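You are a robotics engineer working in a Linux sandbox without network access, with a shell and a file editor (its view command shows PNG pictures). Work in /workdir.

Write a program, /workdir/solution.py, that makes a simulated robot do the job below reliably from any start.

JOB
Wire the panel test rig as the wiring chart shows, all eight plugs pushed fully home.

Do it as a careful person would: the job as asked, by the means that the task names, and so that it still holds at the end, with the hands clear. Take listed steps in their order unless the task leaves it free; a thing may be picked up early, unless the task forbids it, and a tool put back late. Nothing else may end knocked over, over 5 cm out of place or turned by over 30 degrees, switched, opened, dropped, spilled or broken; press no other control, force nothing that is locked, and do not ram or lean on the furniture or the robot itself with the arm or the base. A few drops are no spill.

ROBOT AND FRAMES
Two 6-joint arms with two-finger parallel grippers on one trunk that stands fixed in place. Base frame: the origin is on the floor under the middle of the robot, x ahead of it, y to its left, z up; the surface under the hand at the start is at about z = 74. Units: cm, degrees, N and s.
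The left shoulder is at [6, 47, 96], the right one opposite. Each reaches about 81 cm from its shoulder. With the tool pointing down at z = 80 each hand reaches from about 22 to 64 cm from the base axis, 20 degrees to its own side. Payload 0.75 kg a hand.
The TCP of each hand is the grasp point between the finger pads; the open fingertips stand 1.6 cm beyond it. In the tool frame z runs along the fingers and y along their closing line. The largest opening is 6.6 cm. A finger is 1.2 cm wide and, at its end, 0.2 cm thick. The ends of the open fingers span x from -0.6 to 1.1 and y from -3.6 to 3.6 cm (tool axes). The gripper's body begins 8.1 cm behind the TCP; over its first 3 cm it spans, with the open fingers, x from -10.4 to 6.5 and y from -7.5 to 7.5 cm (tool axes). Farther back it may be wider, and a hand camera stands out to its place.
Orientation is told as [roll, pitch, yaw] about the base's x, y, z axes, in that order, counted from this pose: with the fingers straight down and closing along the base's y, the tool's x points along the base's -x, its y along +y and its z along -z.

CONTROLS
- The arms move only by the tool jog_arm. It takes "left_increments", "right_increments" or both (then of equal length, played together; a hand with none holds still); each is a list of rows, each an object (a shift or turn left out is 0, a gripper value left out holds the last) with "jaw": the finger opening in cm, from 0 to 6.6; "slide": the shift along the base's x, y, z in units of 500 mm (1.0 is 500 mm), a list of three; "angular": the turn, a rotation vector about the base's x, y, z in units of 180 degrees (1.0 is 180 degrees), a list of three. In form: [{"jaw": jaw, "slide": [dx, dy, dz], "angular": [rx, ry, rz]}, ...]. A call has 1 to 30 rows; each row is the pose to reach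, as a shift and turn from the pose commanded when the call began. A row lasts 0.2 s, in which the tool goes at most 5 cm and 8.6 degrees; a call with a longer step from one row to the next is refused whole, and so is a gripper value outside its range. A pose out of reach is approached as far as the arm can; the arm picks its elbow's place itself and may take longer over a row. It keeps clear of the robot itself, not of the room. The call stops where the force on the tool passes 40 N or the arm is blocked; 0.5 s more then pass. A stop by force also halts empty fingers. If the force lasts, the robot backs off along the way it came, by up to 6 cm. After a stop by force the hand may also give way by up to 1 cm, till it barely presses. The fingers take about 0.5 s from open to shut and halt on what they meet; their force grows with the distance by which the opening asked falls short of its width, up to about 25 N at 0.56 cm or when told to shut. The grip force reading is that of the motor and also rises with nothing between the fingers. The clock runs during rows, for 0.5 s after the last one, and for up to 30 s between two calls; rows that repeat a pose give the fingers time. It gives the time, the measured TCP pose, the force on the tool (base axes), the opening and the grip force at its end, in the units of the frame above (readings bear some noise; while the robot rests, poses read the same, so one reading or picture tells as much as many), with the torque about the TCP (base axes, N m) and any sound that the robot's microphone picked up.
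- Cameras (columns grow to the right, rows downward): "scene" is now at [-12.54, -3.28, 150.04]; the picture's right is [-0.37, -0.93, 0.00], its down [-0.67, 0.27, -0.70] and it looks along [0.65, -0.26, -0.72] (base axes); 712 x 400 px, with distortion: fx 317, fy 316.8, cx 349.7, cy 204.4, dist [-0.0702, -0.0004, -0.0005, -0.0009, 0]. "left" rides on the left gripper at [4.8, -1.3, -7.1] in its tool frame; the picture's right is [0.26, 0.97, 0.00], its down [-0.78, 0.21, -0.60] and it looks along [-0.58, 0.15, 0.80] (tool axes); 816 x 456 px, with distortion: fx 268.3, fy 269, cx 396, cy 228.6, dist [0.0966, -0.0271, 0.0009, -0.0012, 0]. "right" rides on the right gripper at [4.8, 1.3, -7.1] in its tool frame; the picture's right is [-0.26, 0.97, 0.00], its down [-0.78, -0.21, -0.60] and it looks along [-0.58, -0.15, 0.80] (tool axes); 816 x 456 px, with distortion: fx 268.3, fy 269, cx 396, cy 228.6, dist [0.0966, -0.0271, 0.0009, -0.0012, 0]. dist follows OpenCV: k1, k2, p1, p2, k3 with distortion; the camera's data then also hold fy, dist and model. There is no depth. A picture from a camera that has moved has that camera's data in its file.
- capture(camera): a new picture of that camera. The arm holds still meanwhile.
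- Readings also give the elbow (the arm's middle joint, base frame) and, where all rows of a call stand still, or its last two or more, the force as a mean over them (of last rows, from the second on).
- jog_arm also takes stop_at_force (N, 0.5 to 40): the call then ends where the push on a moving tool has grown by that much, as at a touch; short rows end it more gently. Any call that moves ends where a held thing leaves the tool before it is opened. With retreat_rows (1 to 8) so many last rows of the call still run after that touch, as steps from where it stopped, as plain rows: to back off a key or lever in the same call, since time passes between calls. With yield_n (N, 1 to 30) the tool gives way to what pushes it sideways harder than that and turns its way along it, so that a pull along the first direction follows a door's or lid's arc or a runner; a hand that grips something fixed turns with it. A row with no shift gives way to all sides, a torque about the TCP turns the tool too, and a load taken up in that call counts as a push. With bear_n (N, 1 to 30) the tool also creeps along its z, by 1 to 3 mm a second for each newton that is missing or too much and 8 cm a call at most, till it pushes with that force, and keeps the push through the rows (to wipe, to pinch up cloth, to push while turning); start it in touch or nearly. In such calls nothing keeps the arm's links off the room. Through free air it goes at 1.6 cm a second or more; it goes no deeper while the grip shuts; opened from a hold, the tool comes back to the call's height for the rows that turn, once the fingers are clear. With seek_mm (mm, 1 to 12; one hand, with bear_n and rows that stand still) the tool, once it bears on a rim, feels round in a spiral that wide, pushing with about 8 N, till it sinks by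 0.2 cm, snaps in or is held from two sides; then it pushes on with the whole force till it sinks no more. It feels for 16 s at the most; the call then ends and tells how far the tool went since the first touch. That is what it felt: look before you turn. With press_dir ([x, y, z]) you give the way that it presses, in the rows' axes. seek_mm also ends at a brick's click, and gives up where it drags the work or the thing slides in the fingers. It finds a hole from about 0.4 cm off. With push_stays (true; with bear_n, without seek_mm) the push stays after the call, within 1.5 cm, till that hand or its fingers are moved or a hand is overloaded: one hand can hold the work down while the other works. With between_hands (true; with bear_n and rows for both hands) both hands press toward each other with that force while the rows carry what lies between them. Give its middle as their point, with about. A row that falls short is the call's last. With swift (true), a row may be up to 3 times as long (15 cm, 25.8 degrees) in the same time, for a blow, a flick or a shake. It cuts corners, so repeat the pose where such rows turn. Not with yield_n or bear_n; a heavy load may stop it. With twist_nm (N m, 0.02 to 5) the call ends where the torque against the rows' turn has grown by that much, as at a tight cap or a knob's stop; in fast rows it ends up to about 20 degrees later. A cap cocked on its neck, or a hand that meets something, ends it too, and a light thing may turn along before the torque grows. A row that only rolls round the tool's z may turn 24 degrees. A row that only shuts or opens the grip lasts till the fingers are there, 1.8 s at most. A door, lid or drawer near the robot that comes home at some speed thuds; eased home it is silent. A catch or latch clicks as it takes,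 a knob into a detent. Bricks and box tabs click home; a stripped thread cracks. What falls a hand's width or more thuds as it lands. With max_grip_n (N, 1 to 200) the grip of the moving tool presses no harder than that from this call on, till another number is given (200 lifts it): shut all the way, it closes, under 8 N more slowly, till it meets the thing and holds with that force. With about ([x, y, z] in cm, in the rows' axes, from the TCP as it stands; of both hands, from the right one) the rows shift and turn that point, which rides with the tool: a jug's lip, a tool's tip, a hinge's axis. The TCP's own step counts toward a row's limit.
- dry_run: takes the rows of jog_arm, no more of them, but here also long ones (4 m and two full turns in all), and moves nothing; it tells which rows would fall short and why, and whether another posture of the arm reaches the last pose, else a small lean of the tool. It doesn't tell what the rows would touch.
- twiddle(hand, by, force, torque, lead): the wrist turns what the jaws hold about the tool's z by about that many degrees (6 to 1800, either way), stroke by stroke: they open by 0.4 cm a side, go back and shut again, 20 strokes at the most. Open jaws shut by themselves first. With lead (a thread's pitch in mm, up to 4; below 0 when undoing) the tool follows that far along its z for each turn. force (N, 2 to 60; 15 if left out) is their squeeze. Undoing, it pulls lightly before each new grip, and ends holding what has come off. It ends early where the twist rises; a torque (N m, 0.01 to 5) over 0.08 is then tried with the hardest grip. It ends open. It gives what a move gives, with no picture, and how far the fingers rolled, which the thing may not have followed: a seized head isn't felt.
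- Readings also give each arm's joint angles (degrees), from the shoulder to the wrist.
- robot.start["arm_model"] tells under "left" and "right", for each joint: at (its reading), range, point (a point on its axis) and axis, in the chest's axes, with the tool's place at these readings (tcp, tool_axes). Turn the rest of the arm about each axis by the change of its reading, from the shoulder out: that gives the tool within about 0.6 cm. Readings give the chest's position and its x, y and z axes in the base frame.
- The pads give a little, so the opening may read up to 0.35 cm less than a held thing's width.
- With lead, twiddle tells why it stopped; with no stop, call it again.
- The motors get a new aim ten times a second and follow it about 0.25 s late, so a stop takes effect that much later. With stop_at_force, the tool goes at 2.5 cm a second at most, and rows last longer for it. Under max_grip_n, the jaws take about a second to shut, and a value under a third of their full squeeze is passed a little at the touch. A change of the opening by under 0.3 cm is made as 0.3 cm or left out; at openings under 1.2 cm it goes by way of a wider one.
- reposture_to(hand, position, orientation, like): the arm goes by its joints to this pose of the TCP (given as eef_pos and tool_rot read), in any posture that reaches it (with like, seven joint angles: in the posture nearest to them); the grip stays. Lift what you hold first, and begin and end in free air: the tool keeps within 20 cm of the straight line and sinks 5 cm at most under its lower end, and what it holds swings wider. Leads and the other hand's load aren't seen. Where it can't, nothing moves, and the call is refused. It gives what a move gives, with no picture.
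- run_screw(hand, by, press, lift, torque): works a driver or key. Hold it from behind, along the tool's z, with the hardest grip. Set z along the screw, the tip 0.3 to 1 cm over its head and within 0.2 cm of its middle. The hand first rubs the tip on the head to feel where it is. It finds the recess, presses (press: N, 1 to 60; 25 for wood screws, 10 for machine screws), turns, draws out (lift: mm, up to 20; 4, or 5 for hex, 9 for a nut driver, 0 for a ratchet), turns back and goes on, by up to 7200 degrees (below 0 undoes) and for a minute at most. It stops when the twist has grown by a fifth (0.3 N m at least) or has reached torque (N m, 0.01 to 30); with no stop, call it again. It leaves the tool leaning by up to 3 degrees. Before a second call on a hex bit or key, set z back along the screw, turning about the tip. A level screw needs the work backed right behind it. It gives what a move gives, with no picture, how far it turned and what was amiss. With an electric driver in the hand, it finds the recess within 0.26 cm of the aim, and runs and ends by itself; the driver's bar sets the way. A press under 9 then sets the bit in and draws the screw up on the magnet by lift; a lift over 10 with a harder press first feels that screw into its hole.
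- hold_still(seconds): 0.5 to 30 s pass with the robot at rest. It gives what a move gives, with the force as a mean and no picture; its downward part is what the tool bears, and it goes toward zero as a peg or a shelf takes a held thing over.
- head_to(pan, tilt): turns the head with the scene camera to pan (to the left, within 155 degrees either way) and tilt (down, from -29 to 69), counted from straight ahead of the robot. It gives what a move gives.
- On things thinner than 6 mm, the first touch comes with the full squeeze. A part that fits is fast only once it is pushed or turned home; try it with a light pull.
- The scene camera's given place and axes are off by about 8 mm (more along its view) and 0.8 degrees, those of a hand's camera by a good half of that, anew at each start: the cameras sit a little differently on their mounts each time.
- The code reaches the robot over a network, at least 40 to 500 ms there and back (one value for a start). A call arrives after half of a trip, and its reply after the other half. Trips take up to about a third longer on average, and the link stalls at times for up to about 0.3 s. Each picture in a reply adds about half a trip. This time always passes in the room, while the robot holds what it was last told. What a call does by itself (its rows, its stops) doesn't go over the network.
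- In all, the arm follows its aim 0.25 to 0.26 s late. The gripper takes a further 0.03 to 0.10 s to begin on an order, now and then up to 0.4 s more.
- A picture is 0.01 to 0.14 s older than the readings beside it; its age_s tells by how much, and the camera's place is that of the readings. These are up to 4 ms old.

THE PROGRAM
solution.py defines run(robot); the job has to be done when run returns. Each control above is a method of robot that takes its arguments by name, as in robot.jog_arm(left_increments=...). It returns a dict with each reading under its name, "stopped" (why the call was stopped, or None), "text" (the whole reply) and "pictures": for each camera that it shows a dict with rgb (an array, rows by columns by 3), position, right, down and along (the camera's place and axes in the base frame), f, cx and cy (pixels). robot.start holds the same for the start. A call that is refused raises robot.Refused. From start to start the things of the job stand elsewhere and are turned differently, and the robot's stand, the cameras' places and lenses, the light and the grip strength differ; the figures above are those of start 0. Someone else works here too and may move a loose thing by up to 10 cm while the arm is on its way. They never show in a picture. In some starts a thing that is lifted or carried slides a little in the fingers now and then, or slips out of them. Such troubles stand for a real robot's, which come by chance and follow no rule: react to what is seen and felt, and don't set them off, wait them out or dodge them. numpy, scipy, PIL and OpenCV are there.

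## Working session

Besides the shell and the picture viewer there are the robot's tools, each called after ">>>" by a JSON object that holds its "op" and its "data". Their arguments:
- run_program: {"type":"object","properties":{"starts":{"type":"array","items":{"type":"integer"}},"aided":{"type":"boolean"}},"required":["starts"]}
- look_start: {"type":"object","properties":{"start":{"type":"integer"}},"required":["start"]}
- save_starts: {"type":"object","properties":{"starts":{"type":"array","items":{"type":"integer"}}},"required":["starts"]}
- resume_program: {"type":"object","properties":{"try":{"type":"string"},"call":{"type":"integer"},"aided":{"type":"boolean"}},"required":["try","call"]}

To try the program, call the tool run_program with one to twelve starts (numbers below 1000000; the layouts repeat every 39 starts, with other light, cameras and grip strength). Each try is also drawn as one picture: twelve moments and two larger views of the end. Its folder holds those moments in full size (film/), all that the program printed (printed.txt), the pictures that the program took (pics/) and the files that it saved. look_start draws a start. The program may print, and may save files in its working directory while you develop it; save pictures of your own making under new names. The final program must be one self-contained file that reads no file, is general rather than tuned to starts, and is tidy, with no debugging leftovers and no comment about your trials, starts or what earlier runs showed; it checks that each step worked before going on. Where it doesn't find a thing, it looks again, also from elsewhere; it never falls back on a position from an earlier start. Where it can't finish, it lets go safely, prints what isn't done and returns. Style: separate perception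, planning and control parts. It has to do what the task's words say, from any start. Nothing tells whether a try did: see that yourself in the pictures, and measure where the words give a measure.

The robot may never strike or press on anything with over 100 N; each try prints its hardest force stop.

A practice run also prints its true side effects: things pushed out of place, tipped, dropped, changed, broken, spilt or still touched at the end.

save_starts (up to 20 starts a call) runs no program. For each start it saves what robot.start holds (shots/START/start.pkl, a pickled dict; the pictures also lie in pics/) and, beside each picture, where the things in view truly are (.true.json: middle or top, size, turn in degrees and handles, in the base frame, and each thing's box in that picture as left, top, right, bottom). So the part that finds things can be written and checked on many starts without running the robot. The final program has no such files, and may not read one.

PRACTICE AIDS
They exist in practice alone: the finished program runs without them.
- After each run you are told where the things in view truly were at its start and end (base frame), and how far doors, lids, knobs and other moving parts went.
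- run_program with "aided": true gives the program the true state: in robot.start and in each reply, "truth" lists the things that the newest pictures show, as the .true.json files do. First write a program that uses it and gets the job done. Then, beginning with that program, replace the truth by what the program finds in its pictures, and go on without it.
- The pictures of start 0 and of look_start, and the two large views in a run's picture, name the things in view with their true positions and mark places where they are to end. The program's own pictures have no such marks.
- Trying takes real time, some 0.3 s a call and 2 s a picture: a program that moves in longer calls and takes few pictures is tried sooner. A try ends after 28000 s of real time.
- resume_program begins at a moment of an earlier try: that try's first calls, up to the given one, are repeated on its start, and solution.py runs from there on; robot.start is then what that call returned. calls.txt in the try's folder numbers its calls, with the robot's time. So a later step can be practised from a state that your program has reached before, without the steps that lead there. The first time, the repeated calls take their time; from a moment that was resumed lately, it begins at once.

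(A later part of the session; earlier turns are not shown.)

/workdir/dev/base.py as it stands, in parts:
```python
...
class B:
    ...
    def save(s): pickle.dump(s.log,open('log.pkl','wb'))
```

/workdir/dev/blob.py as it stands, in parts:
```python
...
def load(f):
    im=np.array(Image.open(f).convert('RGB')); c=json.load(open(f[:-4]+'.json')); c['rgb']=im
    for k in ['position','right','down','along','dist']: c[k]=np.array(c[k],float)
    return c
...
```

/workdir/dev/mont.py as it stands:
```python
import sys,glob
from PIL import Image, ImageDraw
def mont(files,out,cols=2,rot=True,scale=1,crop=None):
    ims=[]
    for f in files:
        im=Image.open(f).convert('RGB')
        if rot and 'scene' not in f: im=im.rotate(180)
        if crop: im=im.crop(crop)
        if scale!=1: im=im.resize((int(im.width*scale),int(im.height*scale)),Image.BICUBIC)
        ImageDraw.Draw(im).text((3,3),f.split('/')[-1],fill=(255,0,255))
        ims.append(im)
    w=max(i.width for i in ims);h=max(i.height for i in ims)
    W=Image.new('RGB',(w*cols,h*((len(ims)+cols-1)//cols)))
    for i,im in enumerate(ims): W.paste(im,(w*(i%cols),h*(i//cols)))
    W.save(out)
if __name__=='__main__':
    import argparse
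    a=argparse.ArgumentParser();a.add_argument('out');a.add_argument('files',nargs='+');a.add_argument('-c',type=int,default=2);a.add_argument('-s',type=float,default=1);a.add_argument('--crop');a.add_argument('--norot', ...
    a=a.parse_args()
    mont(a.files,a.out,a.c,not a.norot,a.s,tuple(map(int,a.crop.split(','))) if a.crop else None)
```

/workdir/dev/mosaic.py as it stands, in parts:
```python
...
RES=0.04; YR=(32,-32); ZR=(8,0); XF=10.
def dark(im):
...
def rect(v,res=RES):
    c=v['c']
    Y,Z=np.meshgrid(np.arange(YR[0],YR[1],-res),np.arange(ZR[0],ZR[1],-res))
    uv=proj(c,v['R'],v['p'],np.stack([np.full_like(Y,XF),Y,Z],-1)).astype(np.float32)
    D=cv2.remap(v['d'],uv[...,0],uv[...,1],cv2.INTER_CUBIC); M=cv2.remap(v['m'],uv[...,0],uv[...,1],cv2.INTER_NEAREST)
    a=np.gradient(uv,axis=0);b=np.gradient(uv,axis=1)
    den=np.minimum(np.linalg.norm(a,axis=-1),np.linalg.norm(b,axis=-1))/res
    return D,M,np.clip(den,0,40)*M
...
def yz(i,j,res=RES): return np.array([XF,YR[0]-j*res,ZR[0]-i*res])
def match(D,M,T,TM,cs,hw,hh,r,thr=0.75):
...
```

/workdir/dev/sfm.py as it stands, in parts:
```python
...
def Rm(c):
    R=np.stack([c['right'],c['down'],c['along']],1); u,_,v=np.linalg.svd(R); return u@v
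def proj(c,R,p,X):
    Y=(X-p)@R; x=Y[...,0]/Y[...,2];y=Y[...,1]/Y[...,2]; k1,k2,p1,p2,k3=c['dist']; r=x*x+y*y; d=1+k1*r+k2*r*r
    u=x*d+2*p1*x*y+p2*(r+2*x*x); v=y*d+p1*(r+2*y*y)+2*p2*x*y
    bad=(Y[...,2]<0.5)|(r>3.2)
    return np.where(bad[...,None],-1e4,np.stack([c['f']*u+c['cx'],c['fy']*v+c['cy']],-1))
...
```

View /workdir/view/a.png

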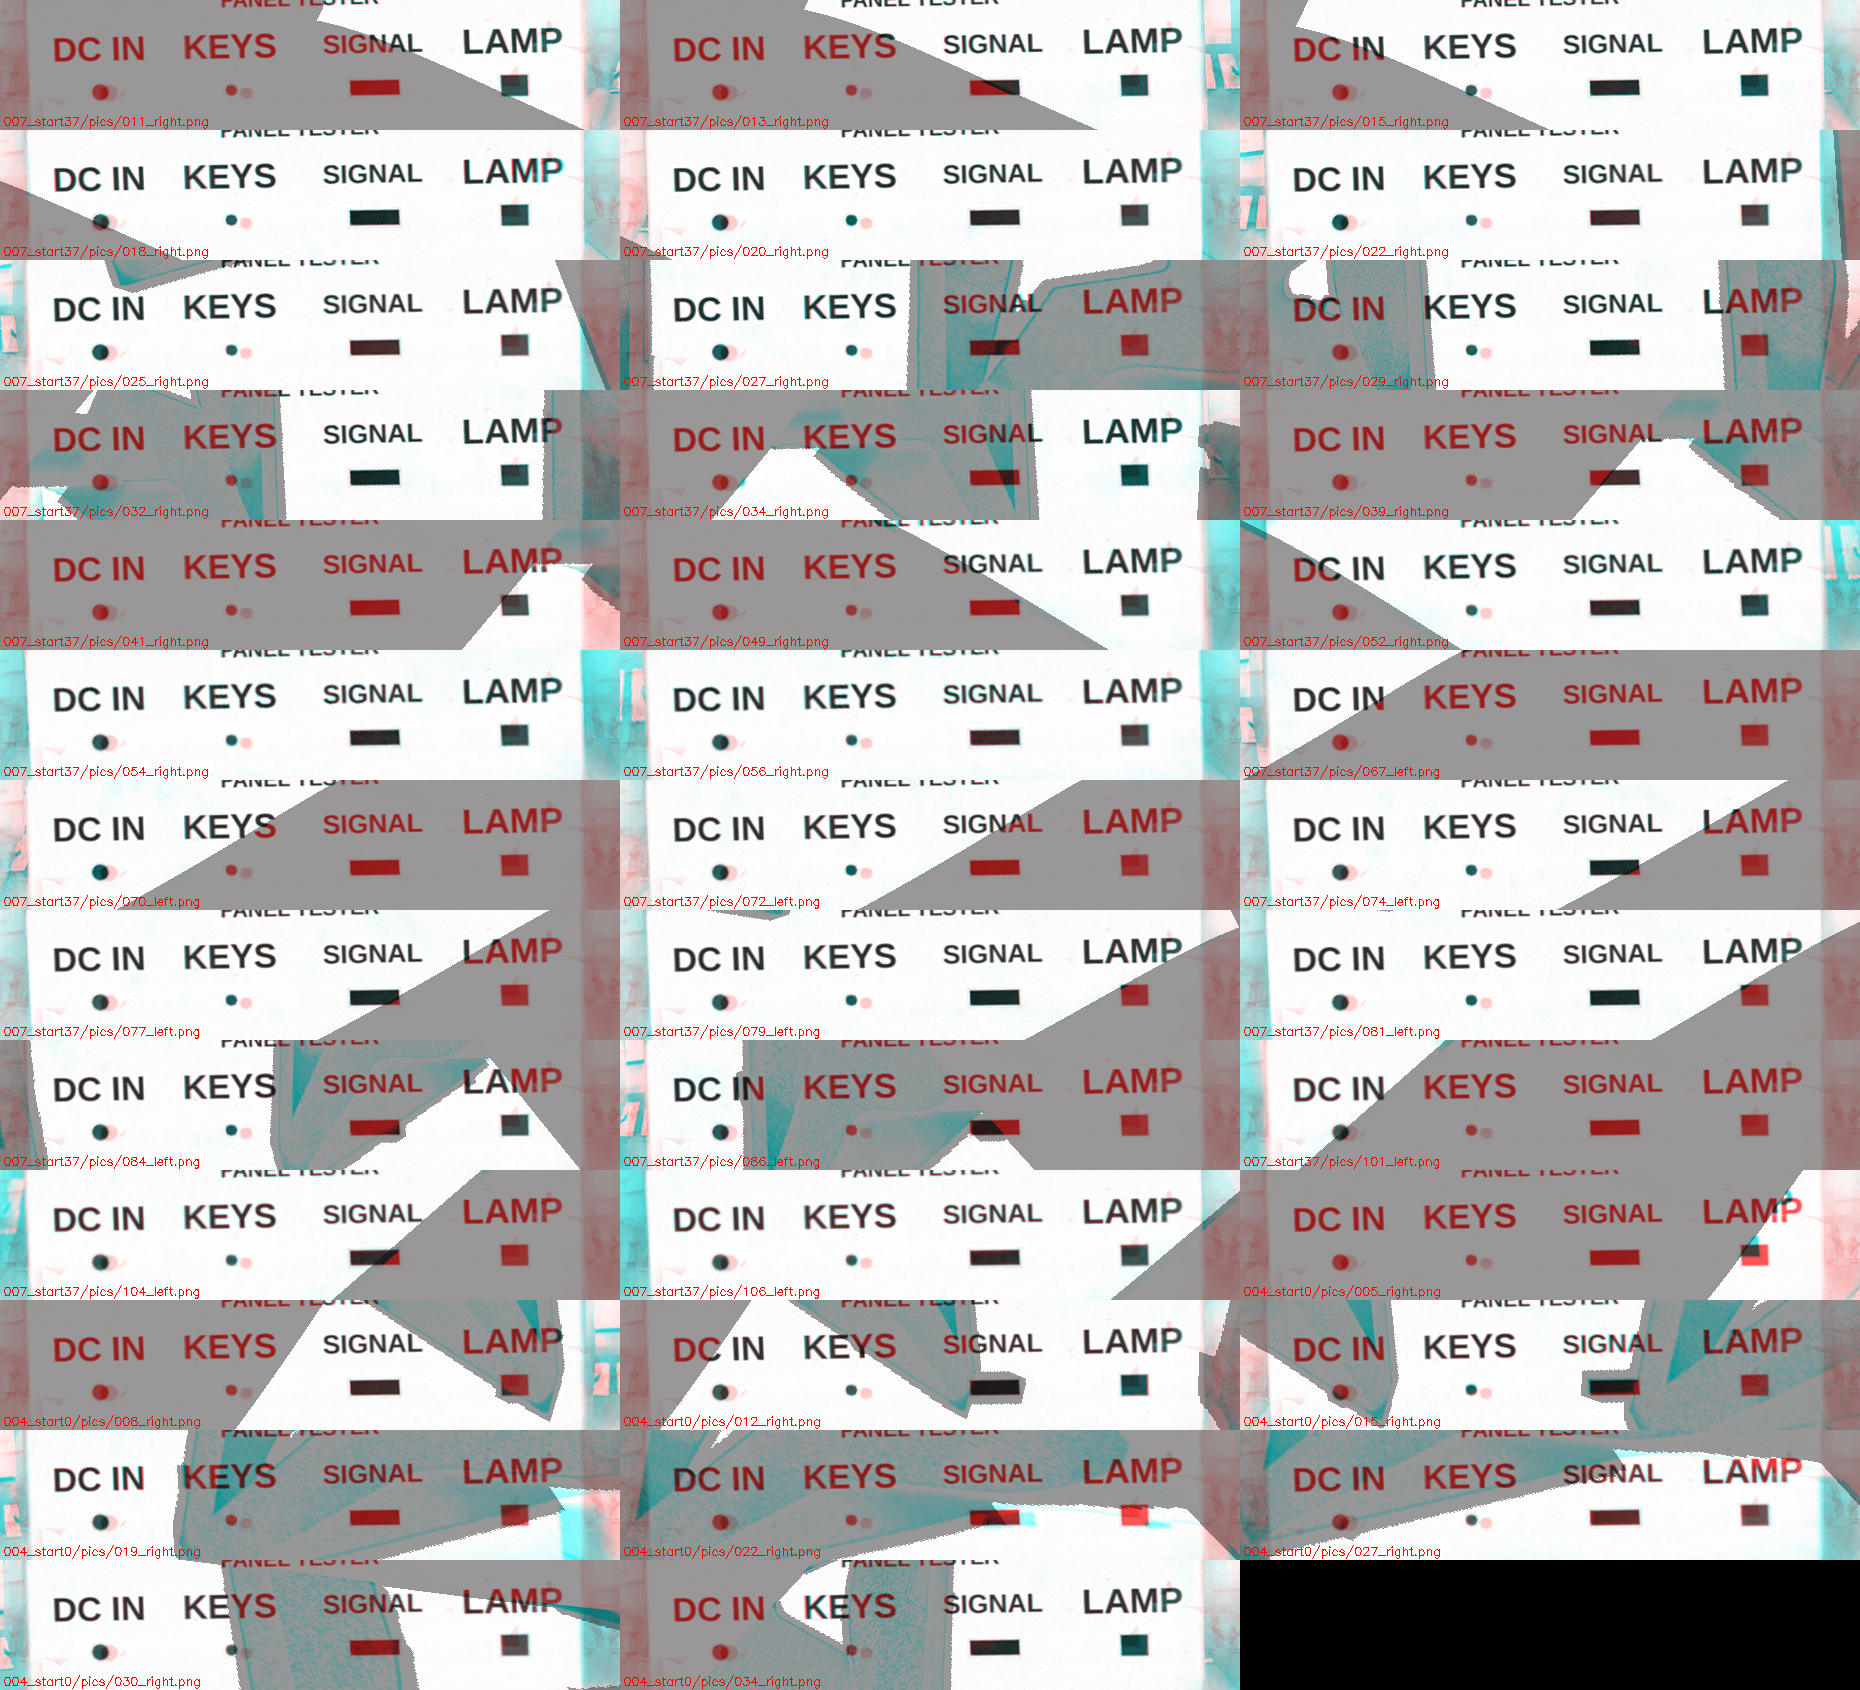

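```bash
cd /workdir; cat > dev/mosaic2.py <<'E'
from mosaic import *
from scipy.sparse import lil_matrix
Vs,T,TM=pickle.load(open('dev/m0.pkl','rb'))
V=[]
for v in Vs:
    if not v['ok']: continue
    c=load(v['f']); d,m=dark(c['rgb']); v.update(c=c,d=d,m=m)
    n=int(v['f'].split('/')[-1][:3])
    if '007' in v['f'] and (6<=n<=25 or 49<=n<=81 or n>=101): V.append(v)
def mos():
    S=0;W=0
    for v in V:
        D,M,w=rect(v); w=(np.minimum(w,22)/20)**4*cv2.GaussianBlur(cv2.erode(M,np.ones((15,15))),(0,0),4)*M; S=S+D*w;W=W+w
    return (S/np.maximum(W,1e-9)).astype(np.float32),W
def socks(T):
    n,l,st,c=cv2.connectedComponentsWithStats((T>0.4).astype(np.uint8)); out=[]
    for i in range(1,n):
        y,z=yz(c[i,1],c[i,0])[1:]
        if 2.2<z<4.4 and st[i,4]>50 and st[i,4]/st[i,2]/st[i,3]>0.65 and abs(y)<28:
            x0,y0,w,h=st[i,:4]; P=T[y0-4:y0+h+4,x0-4:x0+w+4]; P=np.clip(P-0.08,0,None); I,J=np.mgrid[:P.shape[0],:P.shape[1]]
            out.append((*yz((P*I).sum()/P.sum()+y0-4,(P*J).sum()/P.sum()+x0-4)[1:],w*RES,h*RES))
    return np.array(sorted(out,reverse=True))
for it in range(4):
    T,TM=mos(); Tb=cv2.GaussianBlur(T,(0,0),1.5)
    S=socks(T); print(np.round(S,3))
    cs=[]
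    for y,z,_,_ in S:
        cs.append((int((ZR[0]-z)/RES),int((YR[0]-y)/RES)))
        for dy in (-1.2,0,1.2): cs.append((int((ZR[0]-z-1.75)/RES),int((YR[0]-y-dy)/RES)))
    for yc,hw,dz in [(26.3,2.4,3.45),(16.5,1.8,3.1),(0,2.6,3.65),(-23,2.6,3.2)]:
        z=np.interp(-yc,-S[:,0],S[:,1])
        for dy in np.linspace(-hw,hw,5): cs.append((int((ZR[0]-z-dz)/RES),int((YR[0]-yc-dy)/RES)))
    obs=[]
    Tp=np.pad(Tb,((20,0),(0,0)));TMp=np.pad(TM,((20,0),(0,0)),constant_values=1)
    for a,v in enumerate(V):
        D,M,w=rect(v); D=np.pad(cv2.GaussianBlur(D,(0,0),1.5),((20,0),(0,0)));M=np.pad(M,((20,0),(0,0)))
        ms={}
        for k,(i,j) in enumerate(cs):
            hw,hh=(34,18) if k<4*len(S) and k%4==0 else (18,16 if k<4*len(S) else 13)
            m=match(D,M,Tp,TMp,[(i+20,j)],hw,hh,6,0.85)
            if m: obs.append((a,k,*proj(v['c'],v['R'],v['p'],yz(m[0][0]-20,m[0][1]))))
    obs=np.array(obs); A=obs[:,0].astype(int);Kk=obs[:,1].astype(int)
    X0=np.array([yz(*c) for c in cs]); nV=len(V)
    def un(q):
        return [Rot.from_rotvec(q[6*a:6*a+3]).as_matrix()@v['R'] for a,v in enumerate(V)],[v['p']+q[6*a+3:6*a+6] for a,v in enumerate(V)],X0+q[6*nV:].reshape(-1,3)
    free = it==0
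    def f(q):
        Rs,ps,X=un(q); r=np.zeros((len(obs),2))
        for a in range(nV): r[A==a]=proj(V[a]['c'],Rs[a],ps[a],X[Kk[A==a]])-obs[A==a,2:]
        return np.r_[r.ravel(),(q[6*nV:].reshape(-1,3)*[0.05 if free else 20,.02,.02]).ravel()]
    s=least_squares(f,np.zeros(6*nV+X0.size),loss='soft_l1',f_scale=0.3,x_scale='jac',max_nfev=30)
    Rs,ps,X=un(s.x); print('rms',np.std(s.fun[:2*len(obs)]),len(obs))
    if free: print(np.round(X[:4*len(S):4],3), np.round(X[:,0],2))
    # gauge: plane x=XF, sockets level at z=3, inner pair centred
    ix=np.arange(0,4*len(S),4); P=X[ix]+[[0,y-X0[i,1],z-X0[i,2]] for i,(y,z,_,_) in zip(ix,S)]
    u,_,vt=np.linalg.svd(X-X.mean(0),full_matrices=False); ex=vt[2]*np.sign(vt[2,0]); ey=np.linalg.svd(P-P.mean(0))[2][0]; ey*=np.sign(ey[1]); ey-=ex*(ey@ex); ey/=np.linalg.norm(ey); G=np.stack([ex,ey,np.cross(ex,ey)])
    o=P[2:6].mean(0); sc=16/np.linalg.norm(P[2]-P[5])
    print('scale',sc)
    for a,v in enumerate(V): v['R']=G@Rs[a]; v['p']=sc*G@(ps[a]-o)+[XF,0,3]
T,TM=mos(); print(np.round(socks(T),3))
Image.fromarray((255-255*np.clip(T,0,1)).astype(np.uint8)).save('view/T.png')
pickle.dump(([{k:v[k] for k in ('f','R','p','ok')} for v in V],T,TM),open('dev/m1.pkl','wb'))
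for v in V: print(v['f'][-13:],np.round(v['p']-(v['c']['position']-[42.8,-7.5,75]),2),np.round(Rot.from_matrix(v['R']@Rm(v['c']).T).as_rotvec(degrees=True),1))
E
time python3 dev/mosaic2.py
```

```text
[[ 26.158   3.208   0.68    0.64 ]
 [ 16.443   3.372   0.44    0.44 ]
 [  8.01    3.521   0.68    0.68 ]
 [  2.765   3.612   0.44    0.44 ]
 [ -2.962   3.715   2.      0.64 ]
 [ -8.562   3.805   1.08    0.84 ]
 [-20.009   4.011   2.12    0.68 ]
 [-27.57    4.142   1.16    0.88 ]]
rms 0.020918838271557737 643
[[ 10.016  26.685   3.031]
 [ 10.007  16.505   3.276]
 [ 10.005   7.821   3.501]
 [ 10.004   2.516   3.615]
 [ 10.003  -3.237   3.735]
 [  9.998  -8.739   3.902]
 [  9.993 -19.762   4.165]
 [  9.981 -26.881   4.336]] [10.02 10.03 10.03 10.03 10.01 10.02 10.02 10.02 10.   10.02 10.02 10.02
 10.   10.01 10.01 10.01 10.   10.01 10.01 10.01 10.   10.01 10.01 10.01
  9.99 10.   10.   10.    9.98  9.99  9.99  9.99 10.   10.   10.   10.
 10.   10.   10.   10.   10.   10.    9.98  9.98  9.98  9.98  9.98  9.97
  9.98  9.98  9.98  9.98]
scale 0.9675477157582228
[[ 26.239   3.002   0.68    0.68 ]
 [ 16.353   2.996   0.44    0.44 ]
 [  7.954   3.      0.68    0.6  ]
 [  2.815   2.996   0.44    0.44 ]
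 [ -2.719   3.002   1.88    0.6  ]
 [ -8.046   3.      1.04    0.84 ]
 [-18.719   3.001   1.88    0.6  ]
 [-25.617   3.      1.04    0.84 ]]
rms 0.022824900025459692 646
scale 1.146126274780979
[[ 26.249   3.004   0.68    0.68 ]
 [ 16.357   2.999   0.44    0.44 ]
 [  7.957   3.003   0.68    0.64 ]
 [  2.818   3.      0.44    0.44 ]
 [ -2.717   3.005   1.88    0.6  ]
 [ -8.044   3.002   1.      0.84 ]
 [-18.713   3.004   1.92    0.6  ]
 [-25.615   3.003   1.04    0.84 ]]
rms 0.022840455734930494 646
scale 1.1451904462147748
[[ 26.248   3.004   0.68    0.68 ]
 [ 16.357   2.999   0.44    0.44 ]
 [  7.957   3.004   0.68    0.64 ]
 [  2.817   3.001   0.44    0.44 ]
 [ -2.718   3.006   1.88    0.6  ]
 [ -8.044   3.004   1.      0.84 ]
 [-18.714   3.005   1.88    0.6  ]
 [-25.616   3.004   1.04    0.84 ]]
rms 0.022825717835191408 646
scale 1.144970084179698
[[ 26.248   3.006   0.68    0.68 ]
 [ 16.357   3.001   0.44    0.44 ]
 [  7.957   3.005   0.68    0.64 ]
 [  2.817   3.002   0.44    0.44 ]
 [ -2.718   3.007   1.88    0.6  ]
 [ -8.044   3.005   1.      0.84 ]
 [-18.714   3.006   1.88    0.6  ]
 [-25.616   3.005   1.04    0.84 ]]
006_right.png [ 0.   -0.87 -0.57] [ 2.   0.2 -0.8]
008_right.png [ 0.05 -0.86 -0.61] [ 2.   0.1 -0.7]
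011_right.png [ 0.09 -0.91 -0.6 ] [ 2.   0.3 -0.6]
013_right.png [ 0.1  -0.95 -0.62] [ 2.   0.3 -0.4]
015_right.png [ 0.12 -1.01 -0.62] [ 2.   0.4 -0.3]
018_right.png [ 0.16 -1.08 -0.64] [ 2.   0.4 -0. ]
020_right.png [ 0.19 -1.14 -0.63] [2.  0.4 0.2]
022_right.png [ 0.16 -1.21 -0.65] [2.  0.4 0.7]
025_right.png [ 0.89 -0.2   2.31] [ 6.6 -2.7  0.8]
049_right.png [ 0.29 -0.62 -0.48] [ 2.7 -1.3 -0.3]
052_right.png [ 0.2  -0.75 -0.53] [ 2.7 -0.6 -0. ]
054_right.png [ 0.19 -0.88 -0.55] [ 2.5 -0.2  0.3]
056_right.png [ 0.12 -1.17 -0.62] [ 2.4 -0.   1.1]
/060_left.png [ 1.23 -1.32 -0.22] [-3.6  0.1  3.6]
/062_left.png [ 1.26 -1.28 -0.21] [-3.5  0.2  3.6]
/065_left.png [ 1.28 -1.25 -0.19] [-3.5  0.3  3.5]
/067_left.png [ 1.34 -1.21 -0.18] [-3.5  0.3  3.4]
/070_left.png [ 1.37 -1.17 -0.15] [-3.5  0.5  3.2]
/072_left.png [ 1.38 -1.12 -0.13] [-3.5  0.5  3. ]
/074_left.png [ 1.42 -1.12 -0.12] [-3.5  0.5  2.7]
/077_left.png [ 1.42 -1.13 -0.13] [-3.5  0.5  2.7]
/079_left.png [ 1.44 -1.15 -0.1 ] [-3.4  0.5  2.8]
/081_left.png [ 1.44 -1.14 -0.13] [-3.4  0.5  2.8]
/101_left.png [ 1.32 -1.35 -0.34] [-3.   0.2  3.7]
/104_left.png [ 1.36 -1.23 -0.32] [-2.8  0.4  3.5]
/106_left.png [ 1.46 -1.21 -0.28] [-2.7  0.4  3. ]
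real	0m36.840s
user	0m44.162s
sys	0m1.827s
```

View /workdir/view/T.png

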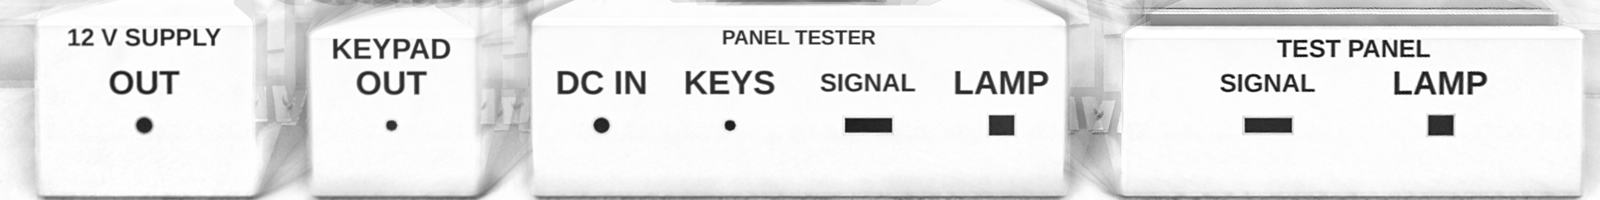

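```bash
cd /workdir; cat > dev/mktpl.py <<'E'
from mosaic import *
import base64
Vs,T,TM=pickle.load(open('dev/m1.pkl','rb'))
U=cv2.resize(T,None,fx=2,fy=2,interpolation=cv2.INTER_CUBIC)   # pixel (i,j): y=32-(j-0.5)*.02
Y=32-(np.arange(U.shape[1])-.5)*.02; Z=8-(np.arange(U.shape[0])-.5)*.02
keep=np.zeros(U.shape,bool)
for a,b in [(29.6,22.9),(19,13.8),(10,-10.2),(-16.4,-27.8)]:
    keep|=((Y<a)&(Y>b))[None]&((Z>2.2)&(Z<6.97))[:,None]
keep&=~(((Y<-16)[None])&(Z>6.6)[:,None])
B=((U>0.40)&keep).astype(np.uint8)*255
ok,png=cv2.imencode('.png',B,[cv2.IMWRITE_PNG_BILEVEL,1,cv2.IMWRITE_PNG_COMPRESSION,9])
open('dev/tpl.py','w').write('TPL=%r\n'%base64.b64encode(png.tobytes()).decode()); print(len(png))
cv2.imwrite('view/a.png',B[:,:1600]); 
E
python3 dev/mktpl.py
cat > dev/loc.py <<'E'
import numpy as np, cv2, base64
from scipy.spatial.transform import Rotation as Rot
from tpl import TPL
SC=1.0
def rot(v): return Rot.from_rotvec(v).as_matrix()
def frame(R,p):
    T=np.eye(4); T[:3,:3]=R; T[:3,3]=p; return T
class Cam:
    def __init__(s,c):
        s.rgb=c['rgb']; s.f=np.array([c['f'],c.get('fy',c['f'])]); s.c=np.array([c['cx'],c['cy']]); s.dist=np.array(c.get('dist',[0]*5),float)
        u,_,v=np.linalg.svd(np.stack([c['right'],c['down'],c['along']],1)); s.read=frame(u@v,c['position'])
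        s._d=None
    def project(s,T,X):
        Y=(X-T[:3,3])@T[:3,:3]; z=np.maximum(Y[...,2],1e-3); x=Y[...,0]/z;y=Y[...,1]/z; k1,k2,p1,p2,k3=s.dist; r=x*x+y*y; d=1+r*(k1+r*(k2+r*k3))
        uv=np.stack([x*d+2*p1*x*y+p2*(r+2*x*x),y*d+p1*(r+2*y*y)+2*p2*x*y],-1)*s.f+s.c
        uv[(Y[...,2]<0.5)|(r>3.2)]=-1e4
        return uv
    def rays(s,uv):
        K=np.array([[s.f[0],0,s.c[0]],[0,s.f[1],s.c[1]],[0,0,1]])
        n=cv2.undistortPointsIter(np.asarray(uv,float).reshape(-1,1,2),K,s.dist,None,None,(3,20,1e-9)).reshape(-1,2)
        return np.c_[n,np.ones(len(n))]
    def dark(s):
        if s._d is None:
            g=s.rgb.astype(np.float32).mean(2); gs=cv2.GaussianBlur(g,(0,0),1.0)
            bg=cv2.morphologyEx(gs,cv2.MORPH_CLOSE,cv2.getStructuringElement(cv2.MORPH_ELLIPSE,(35,35)))
            d=np.clip(1-g/np.maximum(bg,1),0,1)
            f=cv2.morphologyEx((gs<42).astype(np.uint8),cv2.MORPH_OPEN,np.ones((5,5),np.uint8))
            n,l,st,_=cv2.connectedComponentsWithStats(f)
            big=np.isin(l,[i for i in range(1,n) if st[i,4]>4000]).astype(np.uint8)
            m=1-cv2.dilate(big,np.ones((9,9),np.uint8)); m[:3]=m[-3:]=0; m[:,:3]=m[:,-3:]=0
            s._d=d.astype(np.float32),m.astype(np.float32)
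        return s._d
INK=cv2.imdecode(np.frombuffer(base64.b64decode(TPL),np.uint8),0).astype(np.float32)/255
class Level:
    def __init__(s,k):
        s.res=0.02*k*SC; s.T=cv2.resize(INK,None,fx=1/k,fy=1/k,interpolation=cv2.INTER_AREA)
        y=(32-((np.arange(s.T.shape[1])+.5)*k-1)*.02)*SC; z=3+(5-((np.arange(s.T.shape[0])+.5)*k-1)*.02)*SC
        Y,Z=np.meshgrid(y,z); s.X=np.stack([0*Y,Y,Z],-1)
        s.near=cv2.dilate((s.T>0.1).astype(np.uint8),cv2.getStructuringElement(cv2.MORPH_ELLIPSE,(int(.6/s.res)|1,)*2))>0
LV={k:Level(k) for k in (2,4,8)}
def rectify(cam,T,X):
    d,m=cam.dark(); uv=cam.project(T,X).astype(np.float32)
    return cv2.remap(d,uv[...,0],uv[...,1],cv2.INTER_LINEAR),cv2.remap(m,uv[...,0],uv[...,1],cv2.INTER_NEAREST),uv
def refine(cam,T,T0,sig,steps=((8,.2,4),(4,.1,4),(2,.04,4))):
    for k,blur,n in steps:
        L=LV[k]
        for _ in range(n):
            D,M,uv=rectify(cam,T,L.X)
            M=M*L.near
            if M.sum()*L.res**2<0.5: return T,0,None
            b=lambda a,s=blur: cv2.GaussianBlur(a,(0,0),s/L.res)
            Tp=b(L.T,0.04*SC)
            gy=-np.gradient(Tp,axis=1)/L.res; gz=-np.gradient(Tp,axis=0)/L.res
            sel=M>0
            gain=(b(D*M)*b(Tp*M))[sel].sum()/max((b(Tp*M)**2)[sel].sum(),1e-6)
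            r=b((D/max(gain,.3)-Tp)*M)[sel]; gy=b(gy*M)[sel]; gz=b(gz*M)[sel]
            X=L.X[sel]; v=X-T[:3,3]
            g=np.stack([-(gy*v[:,1]+gz*v[:,2])/v[:,0],gy,gz],1)
            J=np.c_[np.cross(v,g),g]
            den=(cam.f[0]**2*np.abs(v[:,0])/np.maximum(v@T[:3,2],1)**3)
            loc=np.zeros(M.shape,np.float32); loc[sel]=r*r; loc=(b(loc,.25)/np.maximum(b(M,.25),1e-3))[sel]
            s2=max(np.median(loc),1e-4)
            w=np.minimum(den,1/blur**2)*L.res**2/(s2*30)/(1+(loc/(4*s2))**2)
            H=J.T@(J*w[:,None]); P=np.diag(1/np.array(sig)**2)
            e=np.r_[Rot.from_matrix(T0[:3,:3]@T[:3,:3].T).as_rotvec(),T0[:3,3]-T[:3,3]]
            q=np.linalg.solve(H+P,J.T@(w*r)+P@e)
            T=frame(rot(q[:3])@T[:3,:3],T[:3,3]+q[3:])
    a=b(D*M)[sel];c=b(Tp*M)[sel]
    return T,(np.corrcoef(a,c)[0,1],(L.T*M).sum()*L.res**2),np.linalg.inv(H+P)
def coarse(cam,T,rng=2.5,rolls=(0,),dxs=(0,),yaws=(0,)):
    L=LV[8]; n=int(rng/L.res); out=[]
    hp=lambda a: cv2.GaussianBlur(a,(0,0),.6)-cv2.GaussianBlur(a,(0,0),4)
    Th=np.pad(hp(L.T),n)
    for rx in rolls:
      for rz in yaws:
        for dx in dxs:
            U=frame(rot(np.radians([rx,0,rz]))@T[:3,:3],T[:3,3]+[dx,0,0])
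            D,M,_=rectify(cam,U,L.X); D=hp(D*M)*M
            s=cv2.matchTemplate(Th,D,cv2.TM_CCORR); a,b=np.unravel_index(s.argmax(),s.shape)
            U[:3,3]-=[0,(b-n)*L.res,(a-n)*L.res]; out.append((s[a,b]/np.sqrt((D*D).sum()+1e-6),U))
    return sorted(out,key=lambda o:-o[0])
E
cat > dev/t1.py <<'E'
import sys,glob,pickle,time; sys.path.insert(0,'dev')
from loc import *
from blob import load
res={}
for run,O in [('007_start37',[52.8,-7.5,75.]),('004_start0',[59.1,-21.3,75.]),('006_start0',[59.1,-21.3,75.])]:
    C={}
    for f in sorted(glob.glob(f'runs/{run}/pics/*t.png'))[2:]:
        cam=Cam(load(f)); h=f[-8:-4]; Tr=frame(np.eye(3),-np.array(O))@cam.read
        t=time.time()
        if h in C: T0=frame(C[h][0]@Tr[:3,:3],Tr[:3,3]+C[h][1]); c=coarse(cam,T0,1.5,(-2,0,2),(-.5,0,.5))
        else: T0=Tr; c=coarse(cam,T0,3,range(-6,7,3),(-1,0,1),(-4,0,4))
        T,q,cov=refine(cam,c[0][1],T0,[.05]*3+[1]*3)
        if cov is None: print(f,'none'); continue
        d=(T[:3,:3]@Tr[:3,:3].T,T[:3,3]-Tr[:3,3])
        if q[0]>0.9: C[h]=d; res[f]=(T,cov)
        sd=np.sqrt(np.diag(cov))
        print(f[5:8],f[-13:],np.round(q,3),np.round(d[1],2),np.round(Rot.from_matrix(d[0]).as_rotvec(degrees=True),1),np.round(np.degrees(sd[:3]),2),np.round(sd[3:],3),round(time.time()-t,2))
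pickle.dump(res,open('dev/poses.pkl','wb'))
E
python3 dev/t1.py
```

```text
5731
007 004_right.png [0.99  4.428] [ 0.01 -0.9  -0.58] [ 2.   0.4 -0.8] [0.07 0.11 0.09] [0.025 0.023 0.026] 0.32
007 006_right.png [0.991 6.604] [ 0.01 -0.88 -0.58] [ 2.1  0.2 -0.7] [0.04 0.08 0.06] [0.013 0.017 0.017] 0.24
007 008_right.png [0.993 7.114] [ 0.04 -0.87 -0.61] [ 2.   0.1 -0.6] [0.02 0.08 0.02] [0.01  0.007 0.015] 0.22
007 011_right.png [0.99  9.783] [ 0.08 -0.9  -0.6 ] [ 2.   0.3 -0.6] [0.01 0.06 0.02] [0.008 0.006 0.013] 0.22
007 013_right.png [ 0.99  12.037] [ 0.09 -0.94 -0.62] [ 2.   0.3 -0.4] [0.01 0.05 0.01] [0.006 0.004 0.009] 0.24
007 015_right.png [ 0.989 14.486] [ 0.12 -1.   -0.62] [ 2.   0.4 -0.3] [0.01 0.04 0.01] [0.006 0.003 0.009] 0.23
007 018_right.png [ 0.99  12.816] [ 0.15 -1.08 -0.64] [ 2.   0.4 -0. ] [0.01 0.05 0.01] [0.006 0.002 0.01 ] 0.24
007 020_right.png [ 0.99  11.708] [ 0.18 -1.14 -0.64] [2.  0.3 0.2] [0.01 0.06 0.01] [0.007 0.003 0.011] 0.23
007 022_right.png [ 0.987 12.541] [ 0.15 -1.21 -0.66] [2.  0.4 0.7] [0.01 0.05 0.01] [0.006 0.003 0.01 ] 0.25
007 025_right.png [0.176 9.308] [ 0.28 -0.11 -0.13] [ 3.3 -3.4  1. ] [0.06 0.57 0.06] [0.06  0.033 0.118] 0.24
007 027_right.png [0.993 4.19 ] [ 0.2  -1.35 -0.22] [ 3.1 -0.6  0.2] [0.04 0.11 0.05] [0.014 0.013 0.021] 0.23
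007 029_right.png [0.192 5.468] [-0.45 -1.51 -0.34] [ 2.5  1.  -1.4] [0.33 1.22 0.32] [0.2   0.105 0.229] 0.23
007 032_right.png [0.991 5.269] [ 0.49 -0.92 -0.25] [ 3.  -1.3 -0.6] [0.05 0.12 0.09] [0.018 0.022 0.021] 0.22
007 034_right.png [0.994 2.502] [ 0.45 -0.81 -0.27] [ 2.8 -1.6 -0.8] [0.03 0.16 0.04] [0.024 0.009 0.028] 0.22
007 036_right.png [0.988 1.482] [ 0.53 -0.79 -0.27] [ 2.8 -1.8 -1. ] [0.02 0.29 0.04] [0.035 0.013 0.054] 0.22
007 039_right.png [0.986 4.61 ] [ 0.55 -0.75 -0.28] [ 2.7 -2.3 -1.2] [0.03 0.12 0.03] [0.017 0.011 0.021] 0.22
007 041_right.png [0.983 5.492] [ 0.6  -0.74 -0.32] [ 2.5 -2.6 -1.3] [0.03 0.13 0.03] [0.018 0.008 0.022] 0.24
007 043_right.png [0.992 2.425] [ 0.66 -0.66 -0.33] [ 2.1 -2.9 -1.7] [0.15 0.24 0.35] [0.047 0.079 0.039] 0.23
007 047_right.png [0.994 5.506] [ 0.49 -0.71 -0.45] [ 2.7 -2.3 -0.4] [0.08 0.08 0.06] [0.03  0.036 0.026] 0.22
007 049_right.png [ 0.982 10.842] [ 0.29 -0.62 -0.48] [ 2.7 -1.3 -0.3] [0.03 0.07 0.03] [0.023 0.018 0.019] 0.21
007 052_right.png [ 0.992 15.099] [ 0.16 -0.74 -0.55] [ 2.7 -0.7 -0. ] [0.02 0.06 0.01] [0.017 0.01  0.016] 0.23
007 054_right.png [ 0.986 18.982] [ 0.16 -0.87 -0.58] [ 2.5 -0.3  0.3] [0.01 0.06 0.01] [0.017 0.006 0.016] 0.23
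007 056_right.png [ 0.977 21.17 ] [ 0.09 -1.17 -0.64] [ 2.4 -0.1  1.1] [0.01 0.07 0.01] [0.019 0.006 0.018] 0.24
007 /060_left.png [0.987 3.265] [ 1.26 -1.31 -0.2 ] [-3.7  0.2  3.5] [0.04 0.1  0.07] [0.019 0.015 0.018] 0.33
007 /062_left.png [0.99  4.834] [ 1.25 -1.29 -0.21] [-3.6  0.1  3.6] [0.03 0.07 0.04] [0.009 0.011 0.012] 0.24
007 /065_left.png [0.993 5.832] [ 1.27 -1.26 -0.19] [-3.5  0.2  3.5] [0.02 0.05 0.03] [0.007 0.008 0.009] 0.23
007 /067_left.png [0.992 7.172] [ 1.33 -1.22 -0.17] [-3.5  0.4  3.4] [0.01 0.04 0.01] [0.005 0.003 0.007] 0.23
007 /070_left.png [0.99  9.913] [ 1.38 -1.18 -0.13] [-3.5  0.6  3.3] [0.01 0.03 0.01] [0.004 0.002 0.006] 0.25
007 /072_left.png [ 0.989 10.43 ] [ 1.38 -1.12 -0.11] [-3.5  0.5  3. ] [0.01 0.04 0.01] [0.005 0.002 0.007] 0.24
007 /074_left.png [0.992 9.966] [ 1.42 -1.12 -0.11] [-3.4  0.5  2.7] [0.01 0.04 0.01] [0.006 0.003 0.007] 0.23
007 /077_left.png [0.992 9.996] [ 1.41 -1.13 -0.12] [-3.4  0.5  2.7] [0.01 0.04 0.01] [0.006 0.003 0.007] 0.24
007 /079_left.png [ 0.992 11.598] [ 1.43 -1.15 -0.1 ] [-3.4  0.5  2.8] [0.01 0.04 0.01] [0.005 0.002 0.008] 0.23
007 /081_left.png [ 0.992 11.804] [ 1.43 -1.14 -0.13] [-3.4  0.5  2.8] [0.01 0.04 0.01] [0.006 0.002 0.008] 0.23
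007 /084_left.png [0.994 5.684] [ 1.46 -1.18 -0.2 ] [-2.4  0.1  3.6] [0.01 0.07 0.01] [0.008 0.004 0.013] 0.23
007 /086_left.png [0.991 4.962] [ 1.45 -1.31 -0.27] [-1.9 -0.1  4.1] [0.01 0.09 0.02] [0.011 0.003 0.015] 0.23
007 /088_left.png [0.99  4.078] [ 1.47 -1.39 -0.25] [-1.9 -0.1  4.4] [0.02 0.09 0.01] [0.011 0.004 0.013] 0.23
007 /091_left.png [0.992 3.668] [ 1.43 -1.42 -0.29] [-1.9 -0.3  4.6] [0.02 0.07 0.02] [0.009 0.006 0.012] 0.23
007 /093_left.png [0.992 2.95 ] [ 1.4  -1.44 -0.3 ] [-2.  -0.5  4.4] [0.07 0.1  0.15] [0.018 0.032 0.017] 0.22
007 /095_left.png [0.992 0.971] [ 1.44 -1.27 -0.36] [-2.3 -0.6  3.5] [0.12 0.3  0.38] [0.051 0.068 0.041] 0.23
007 /099_left.png [0.98  5.442] [ 1.37 -1.34 -0.34] [-3.3  0.1  3.7] [0.08 0.09 0.07] [0.032 0.039 0.026] 0.23
007 /101_left.png [0.988 7.397] [ 1.3  -1.35 -0.34] [-3.   0.2  3.7] [0.04 0.1  0.03] [0.031 0.02  0.024] 0.24
007 /104_left.png [ 0.983 12.484] [ 1.35 -1.24 -0.32] [-2.8  0.4  3.5] [0.02 0.08 0.02] [0.023 0.013 0.02 ] 0.23
007 /106_left.png [ 0.979 15.298] [ 1.43 -1.21 -0.31] [-2.7  0.3  3. ] [0.02 0.07 0.01] [0.023 0.01  0.019] 0.24
004 005_right.png [0.99  4.734] [ 1.4  -0.84 -0.46] [ 4.2  0.7 -6.5] [0.02 0.12 0.03] [0.015 0.008 0.022] 0.31
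004 008_right.png [0.991 3.694] [ 1.44 -1.07 -0.45] [ 3.9  1.  -6.6] [0.02 0.08 0.04] [0.008 0.013 0.016] 0.22
004 012_right.png [0.993 5.389] [ 1.48 -1.26 -0.46] [ 3.7  1.3 -6.4] [0.02 0.08 0.02] [0.009 0.006 0.015] 0.23
004 015_right.png [0.882 5.519] [ 1.55 -1.38 -0.43] [ 3.6  1.6 -6.2] [0.03 0.14 0.04] [0.016 0.011 0.026] 0.24
004 019_right.png [0.738 2.656] [ 1.55 -1.18 -0.65] [ 3.5  0.7 -7.2] [0.18 0.78 0.15] [0.092 0.036 0.159] 0.22
004 022_right.png [0.779 4.884] [ 1.65 -1.37 -0.36] [ 3.2  2.3 -5.4] [0.07 0.39 0.07] [0.046 0.021 0.07 ] 0.21
004 027_right.png [0.934 9.272] [ 1.6  -1.55 -0.46] [ 3.4  2.1 -4.7] [0.02 0.12 0.01] [0.017 0.006 0.023] 0.22
004 030_right.png [0.986 6.468] [ 1.6  -1.34 -0.33] [ 1.8  1.8 -5.7] [0.01 0.13 0.02] [0.016 0.005 0.029] 0.23
004 034_right.png [0.99 6.66] [ 1.5  -1.02 -0.34] [ 2.1  1.5 -6.7] [0.01 0.11 0.02] [0.013 0.005 0.023] 0.23
004 037_right.png [0.99  4.882] [ 1.39 -0.7  -0.43] [ 2.5  0.8 -6.7] [0.05 0.17 0.1 ] [0.02  0.025 0.036] 0.25
006 005_right.png [0.708 7.206] [ 0.87 -1.44 -0.19] [ 3.2  1.  -5. ] [0.06 0.63 0.07] [0.097 0.035 0.152] 0.33
006 008_right.png [0.799 2.095] [ 0.56 -2.55 -0.2 ] [ 3.6  0.9 -0.4] [0.16 1.47 0.37] [0.151 0.109 0.362] 0.33
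006 011_right.png [0.453 2.343] [-1.31 -1.1  -0.05] [ 1.1 -0.5 -3.6] [0.34 2.05 0.74] [0.229 0.25  0.571] 0.32
006 013_right.png [0.562 3.691] [-0.03 -1.69 -0.25] [ 2.6 -0.1 -3.2] [0.18 1.69 0.25] [0.199 0.088 0.442] 0.29
006 015_right.png [0.26  7.754] [ 1.17 -0.98 -0.66] [ 1.7 -1.  -6.5] [0.07 0.69 0.08] [0.074 0.032 0.128] 0.31
006 024_right.png [0.411 7.885] [ 0.54 -3.3  -0.49] [6.2 0.2 1. ] [0.16 1.23 0.36] [0.179 0.129 0.382] 0.29
006 027_right.png [0.993 3.384] [ 1.6  -1.11 -0.44] [ 3.4  0.2 -6.9] [0.07 0.7  0.56] [0.047 0.161 0.207] 0.29
006 030_right.png [0.567 2.97 ] [ 1.55 -1.05 -0.36] [ 3.3  0.4 -7.2] [0.17 1.09 0.32] [0.053 0.104 0.324] 0.22
006 032_right.png [0.683 4.12 ] [ 1.48 -0.95 -0.7 ] [ 3.6 -0.1 -6.9] [0.05 0.42 0.28] [0.042 0.102 0.13 ] 0.22
006 034_right.png [0.994 3.448] [ 1.48 -1.09 -0.63] [ 3.9 -0.1 -6.7] [0.01 0.14 0.08] [0.01  0.023 0.036] 0.23
006 043_right.png [0.99 5.27] [ 1.59 -1.26 -0.5 ] [ 2.8  1.6 -6.5] [0.04 0.12 0.07] [0.021 0.024 0.032] 0.22
006 046_right.png [0.973 4.536] [ 1.71 -1.22 -0.41] [ 2.7  1.6 -7. ] [0.04 0.36 0.17] [0.027 0.044 0.096] 0.23
006 049_right.png [0.985 2.693] [ 1.68 -1.32 -0.27] [ 2.6  2.1 -6.7] [0.02 0.3  0.04] [0.02  0.013 0.078] 0.21
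006 051_right.png [0.977 3.121] [ 1.64 -1.29 -0.41] [ 2.6  1.6 -6.7] [0.02 0.18 0.03] [0.012 0.009 0.049] 0.22
006 053_right.png [0.964 2.791] [ 1.62 -1.38 -0.36] [ 2.8  1.8 -6.3] [0.01 0.33 0.01] [0.022 0.004 0.07 ] 0.22
```

```bash
cd /workdir; cat > dev/t2.py <<'E'
import sys,glob,pickle,time; sys.path.insert(0,'dev')
from loc import *
from blob import load
from PIL import Image
res=pickle.load(open('dev/poses.pkl','rb'))
ims=[]
for n,yc in [('088_left',21.4),('091_left',21.4),('093_left',21.4),('086_left',12.4),('029_right',3.4),('027_right',3.4),('032_right',-5.6),('036_right',-14.6),('039_right',-23.6),('041_right',-23.6)]:
    f=f'runs/007_start37/pics/{n}.png'
    if f not in res: continue
    cam=Cam(load(f)); T=res[f][0]
    r=0.02
    Y,X=np.meshgrid(np.arange(yc+3,yc-3,-r),np.arange(-4,-14,-r))
    uv=cam.project(T,np.stack([X,Y,0*X+.6+.12],-1)).astype(np.float32)
    im=cv2.remap(cam.rgb,uv[...,0],uv[...,1],cv2.INTER_CUBIC); im=np.clip(im*1.3,0,255).astype(np.uint8)
    im[::50,::4]=255;im[::4,::50]=255
    ims.append(im)
for n,yc in [('030_right',12.4),('034_right',-5.6),('037_right',-23.6)]:
    f=f'runs/004_start0/pics/{n}.png'
    cam=Cam(load(f)); T=res[f][0]
    Y,X=np.meshgrid(np.arange(yc+3,yc-3,-r),np.arange(-4,-14,-r))
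    uv=cam.project(T,np.stack([X,Y,0*X+.6+.12],-1)).astype(np.float32)
    im=cv2.remap(cam.rgb,uv[...,0],uv[...,1],cv2.INTER_CUBIC); im[::50,::4]=255;im[::4,::50]=255
    ims.append(im)
Image.fromarray(np.vstack([np.hstack(ims[:6]),np.hstack(ims[6:12])])).save('view/a.png')
E
python3 dev/t2.py; python3 dev/mont.py view/b.png -c 2 -s 2 --crop 0,200,460,456 runs/004_start0/pics/03[047]_right.png runs/007_start37/pics/091_left.png;
```

```text
Traceback (most recent call last):
  File "/workdir/dev/t2.py", line 24, in <module>
    Image.fromarray(np.vstack([np.hstack(ims[:6]),np.hstack(ims[6:12])])).save('view/a.png')
                    ~~~~~~~~~^^^^^^^^^^^^^^^^^^^^^^^^^^^^^^^^^^^^^^^^^^^
ValueError: all the input array dimensions except for the concatenation axis must match exactly, but along dimension 1, the array at index 0 has size 1800 and the array at index 1 has size 1801
```

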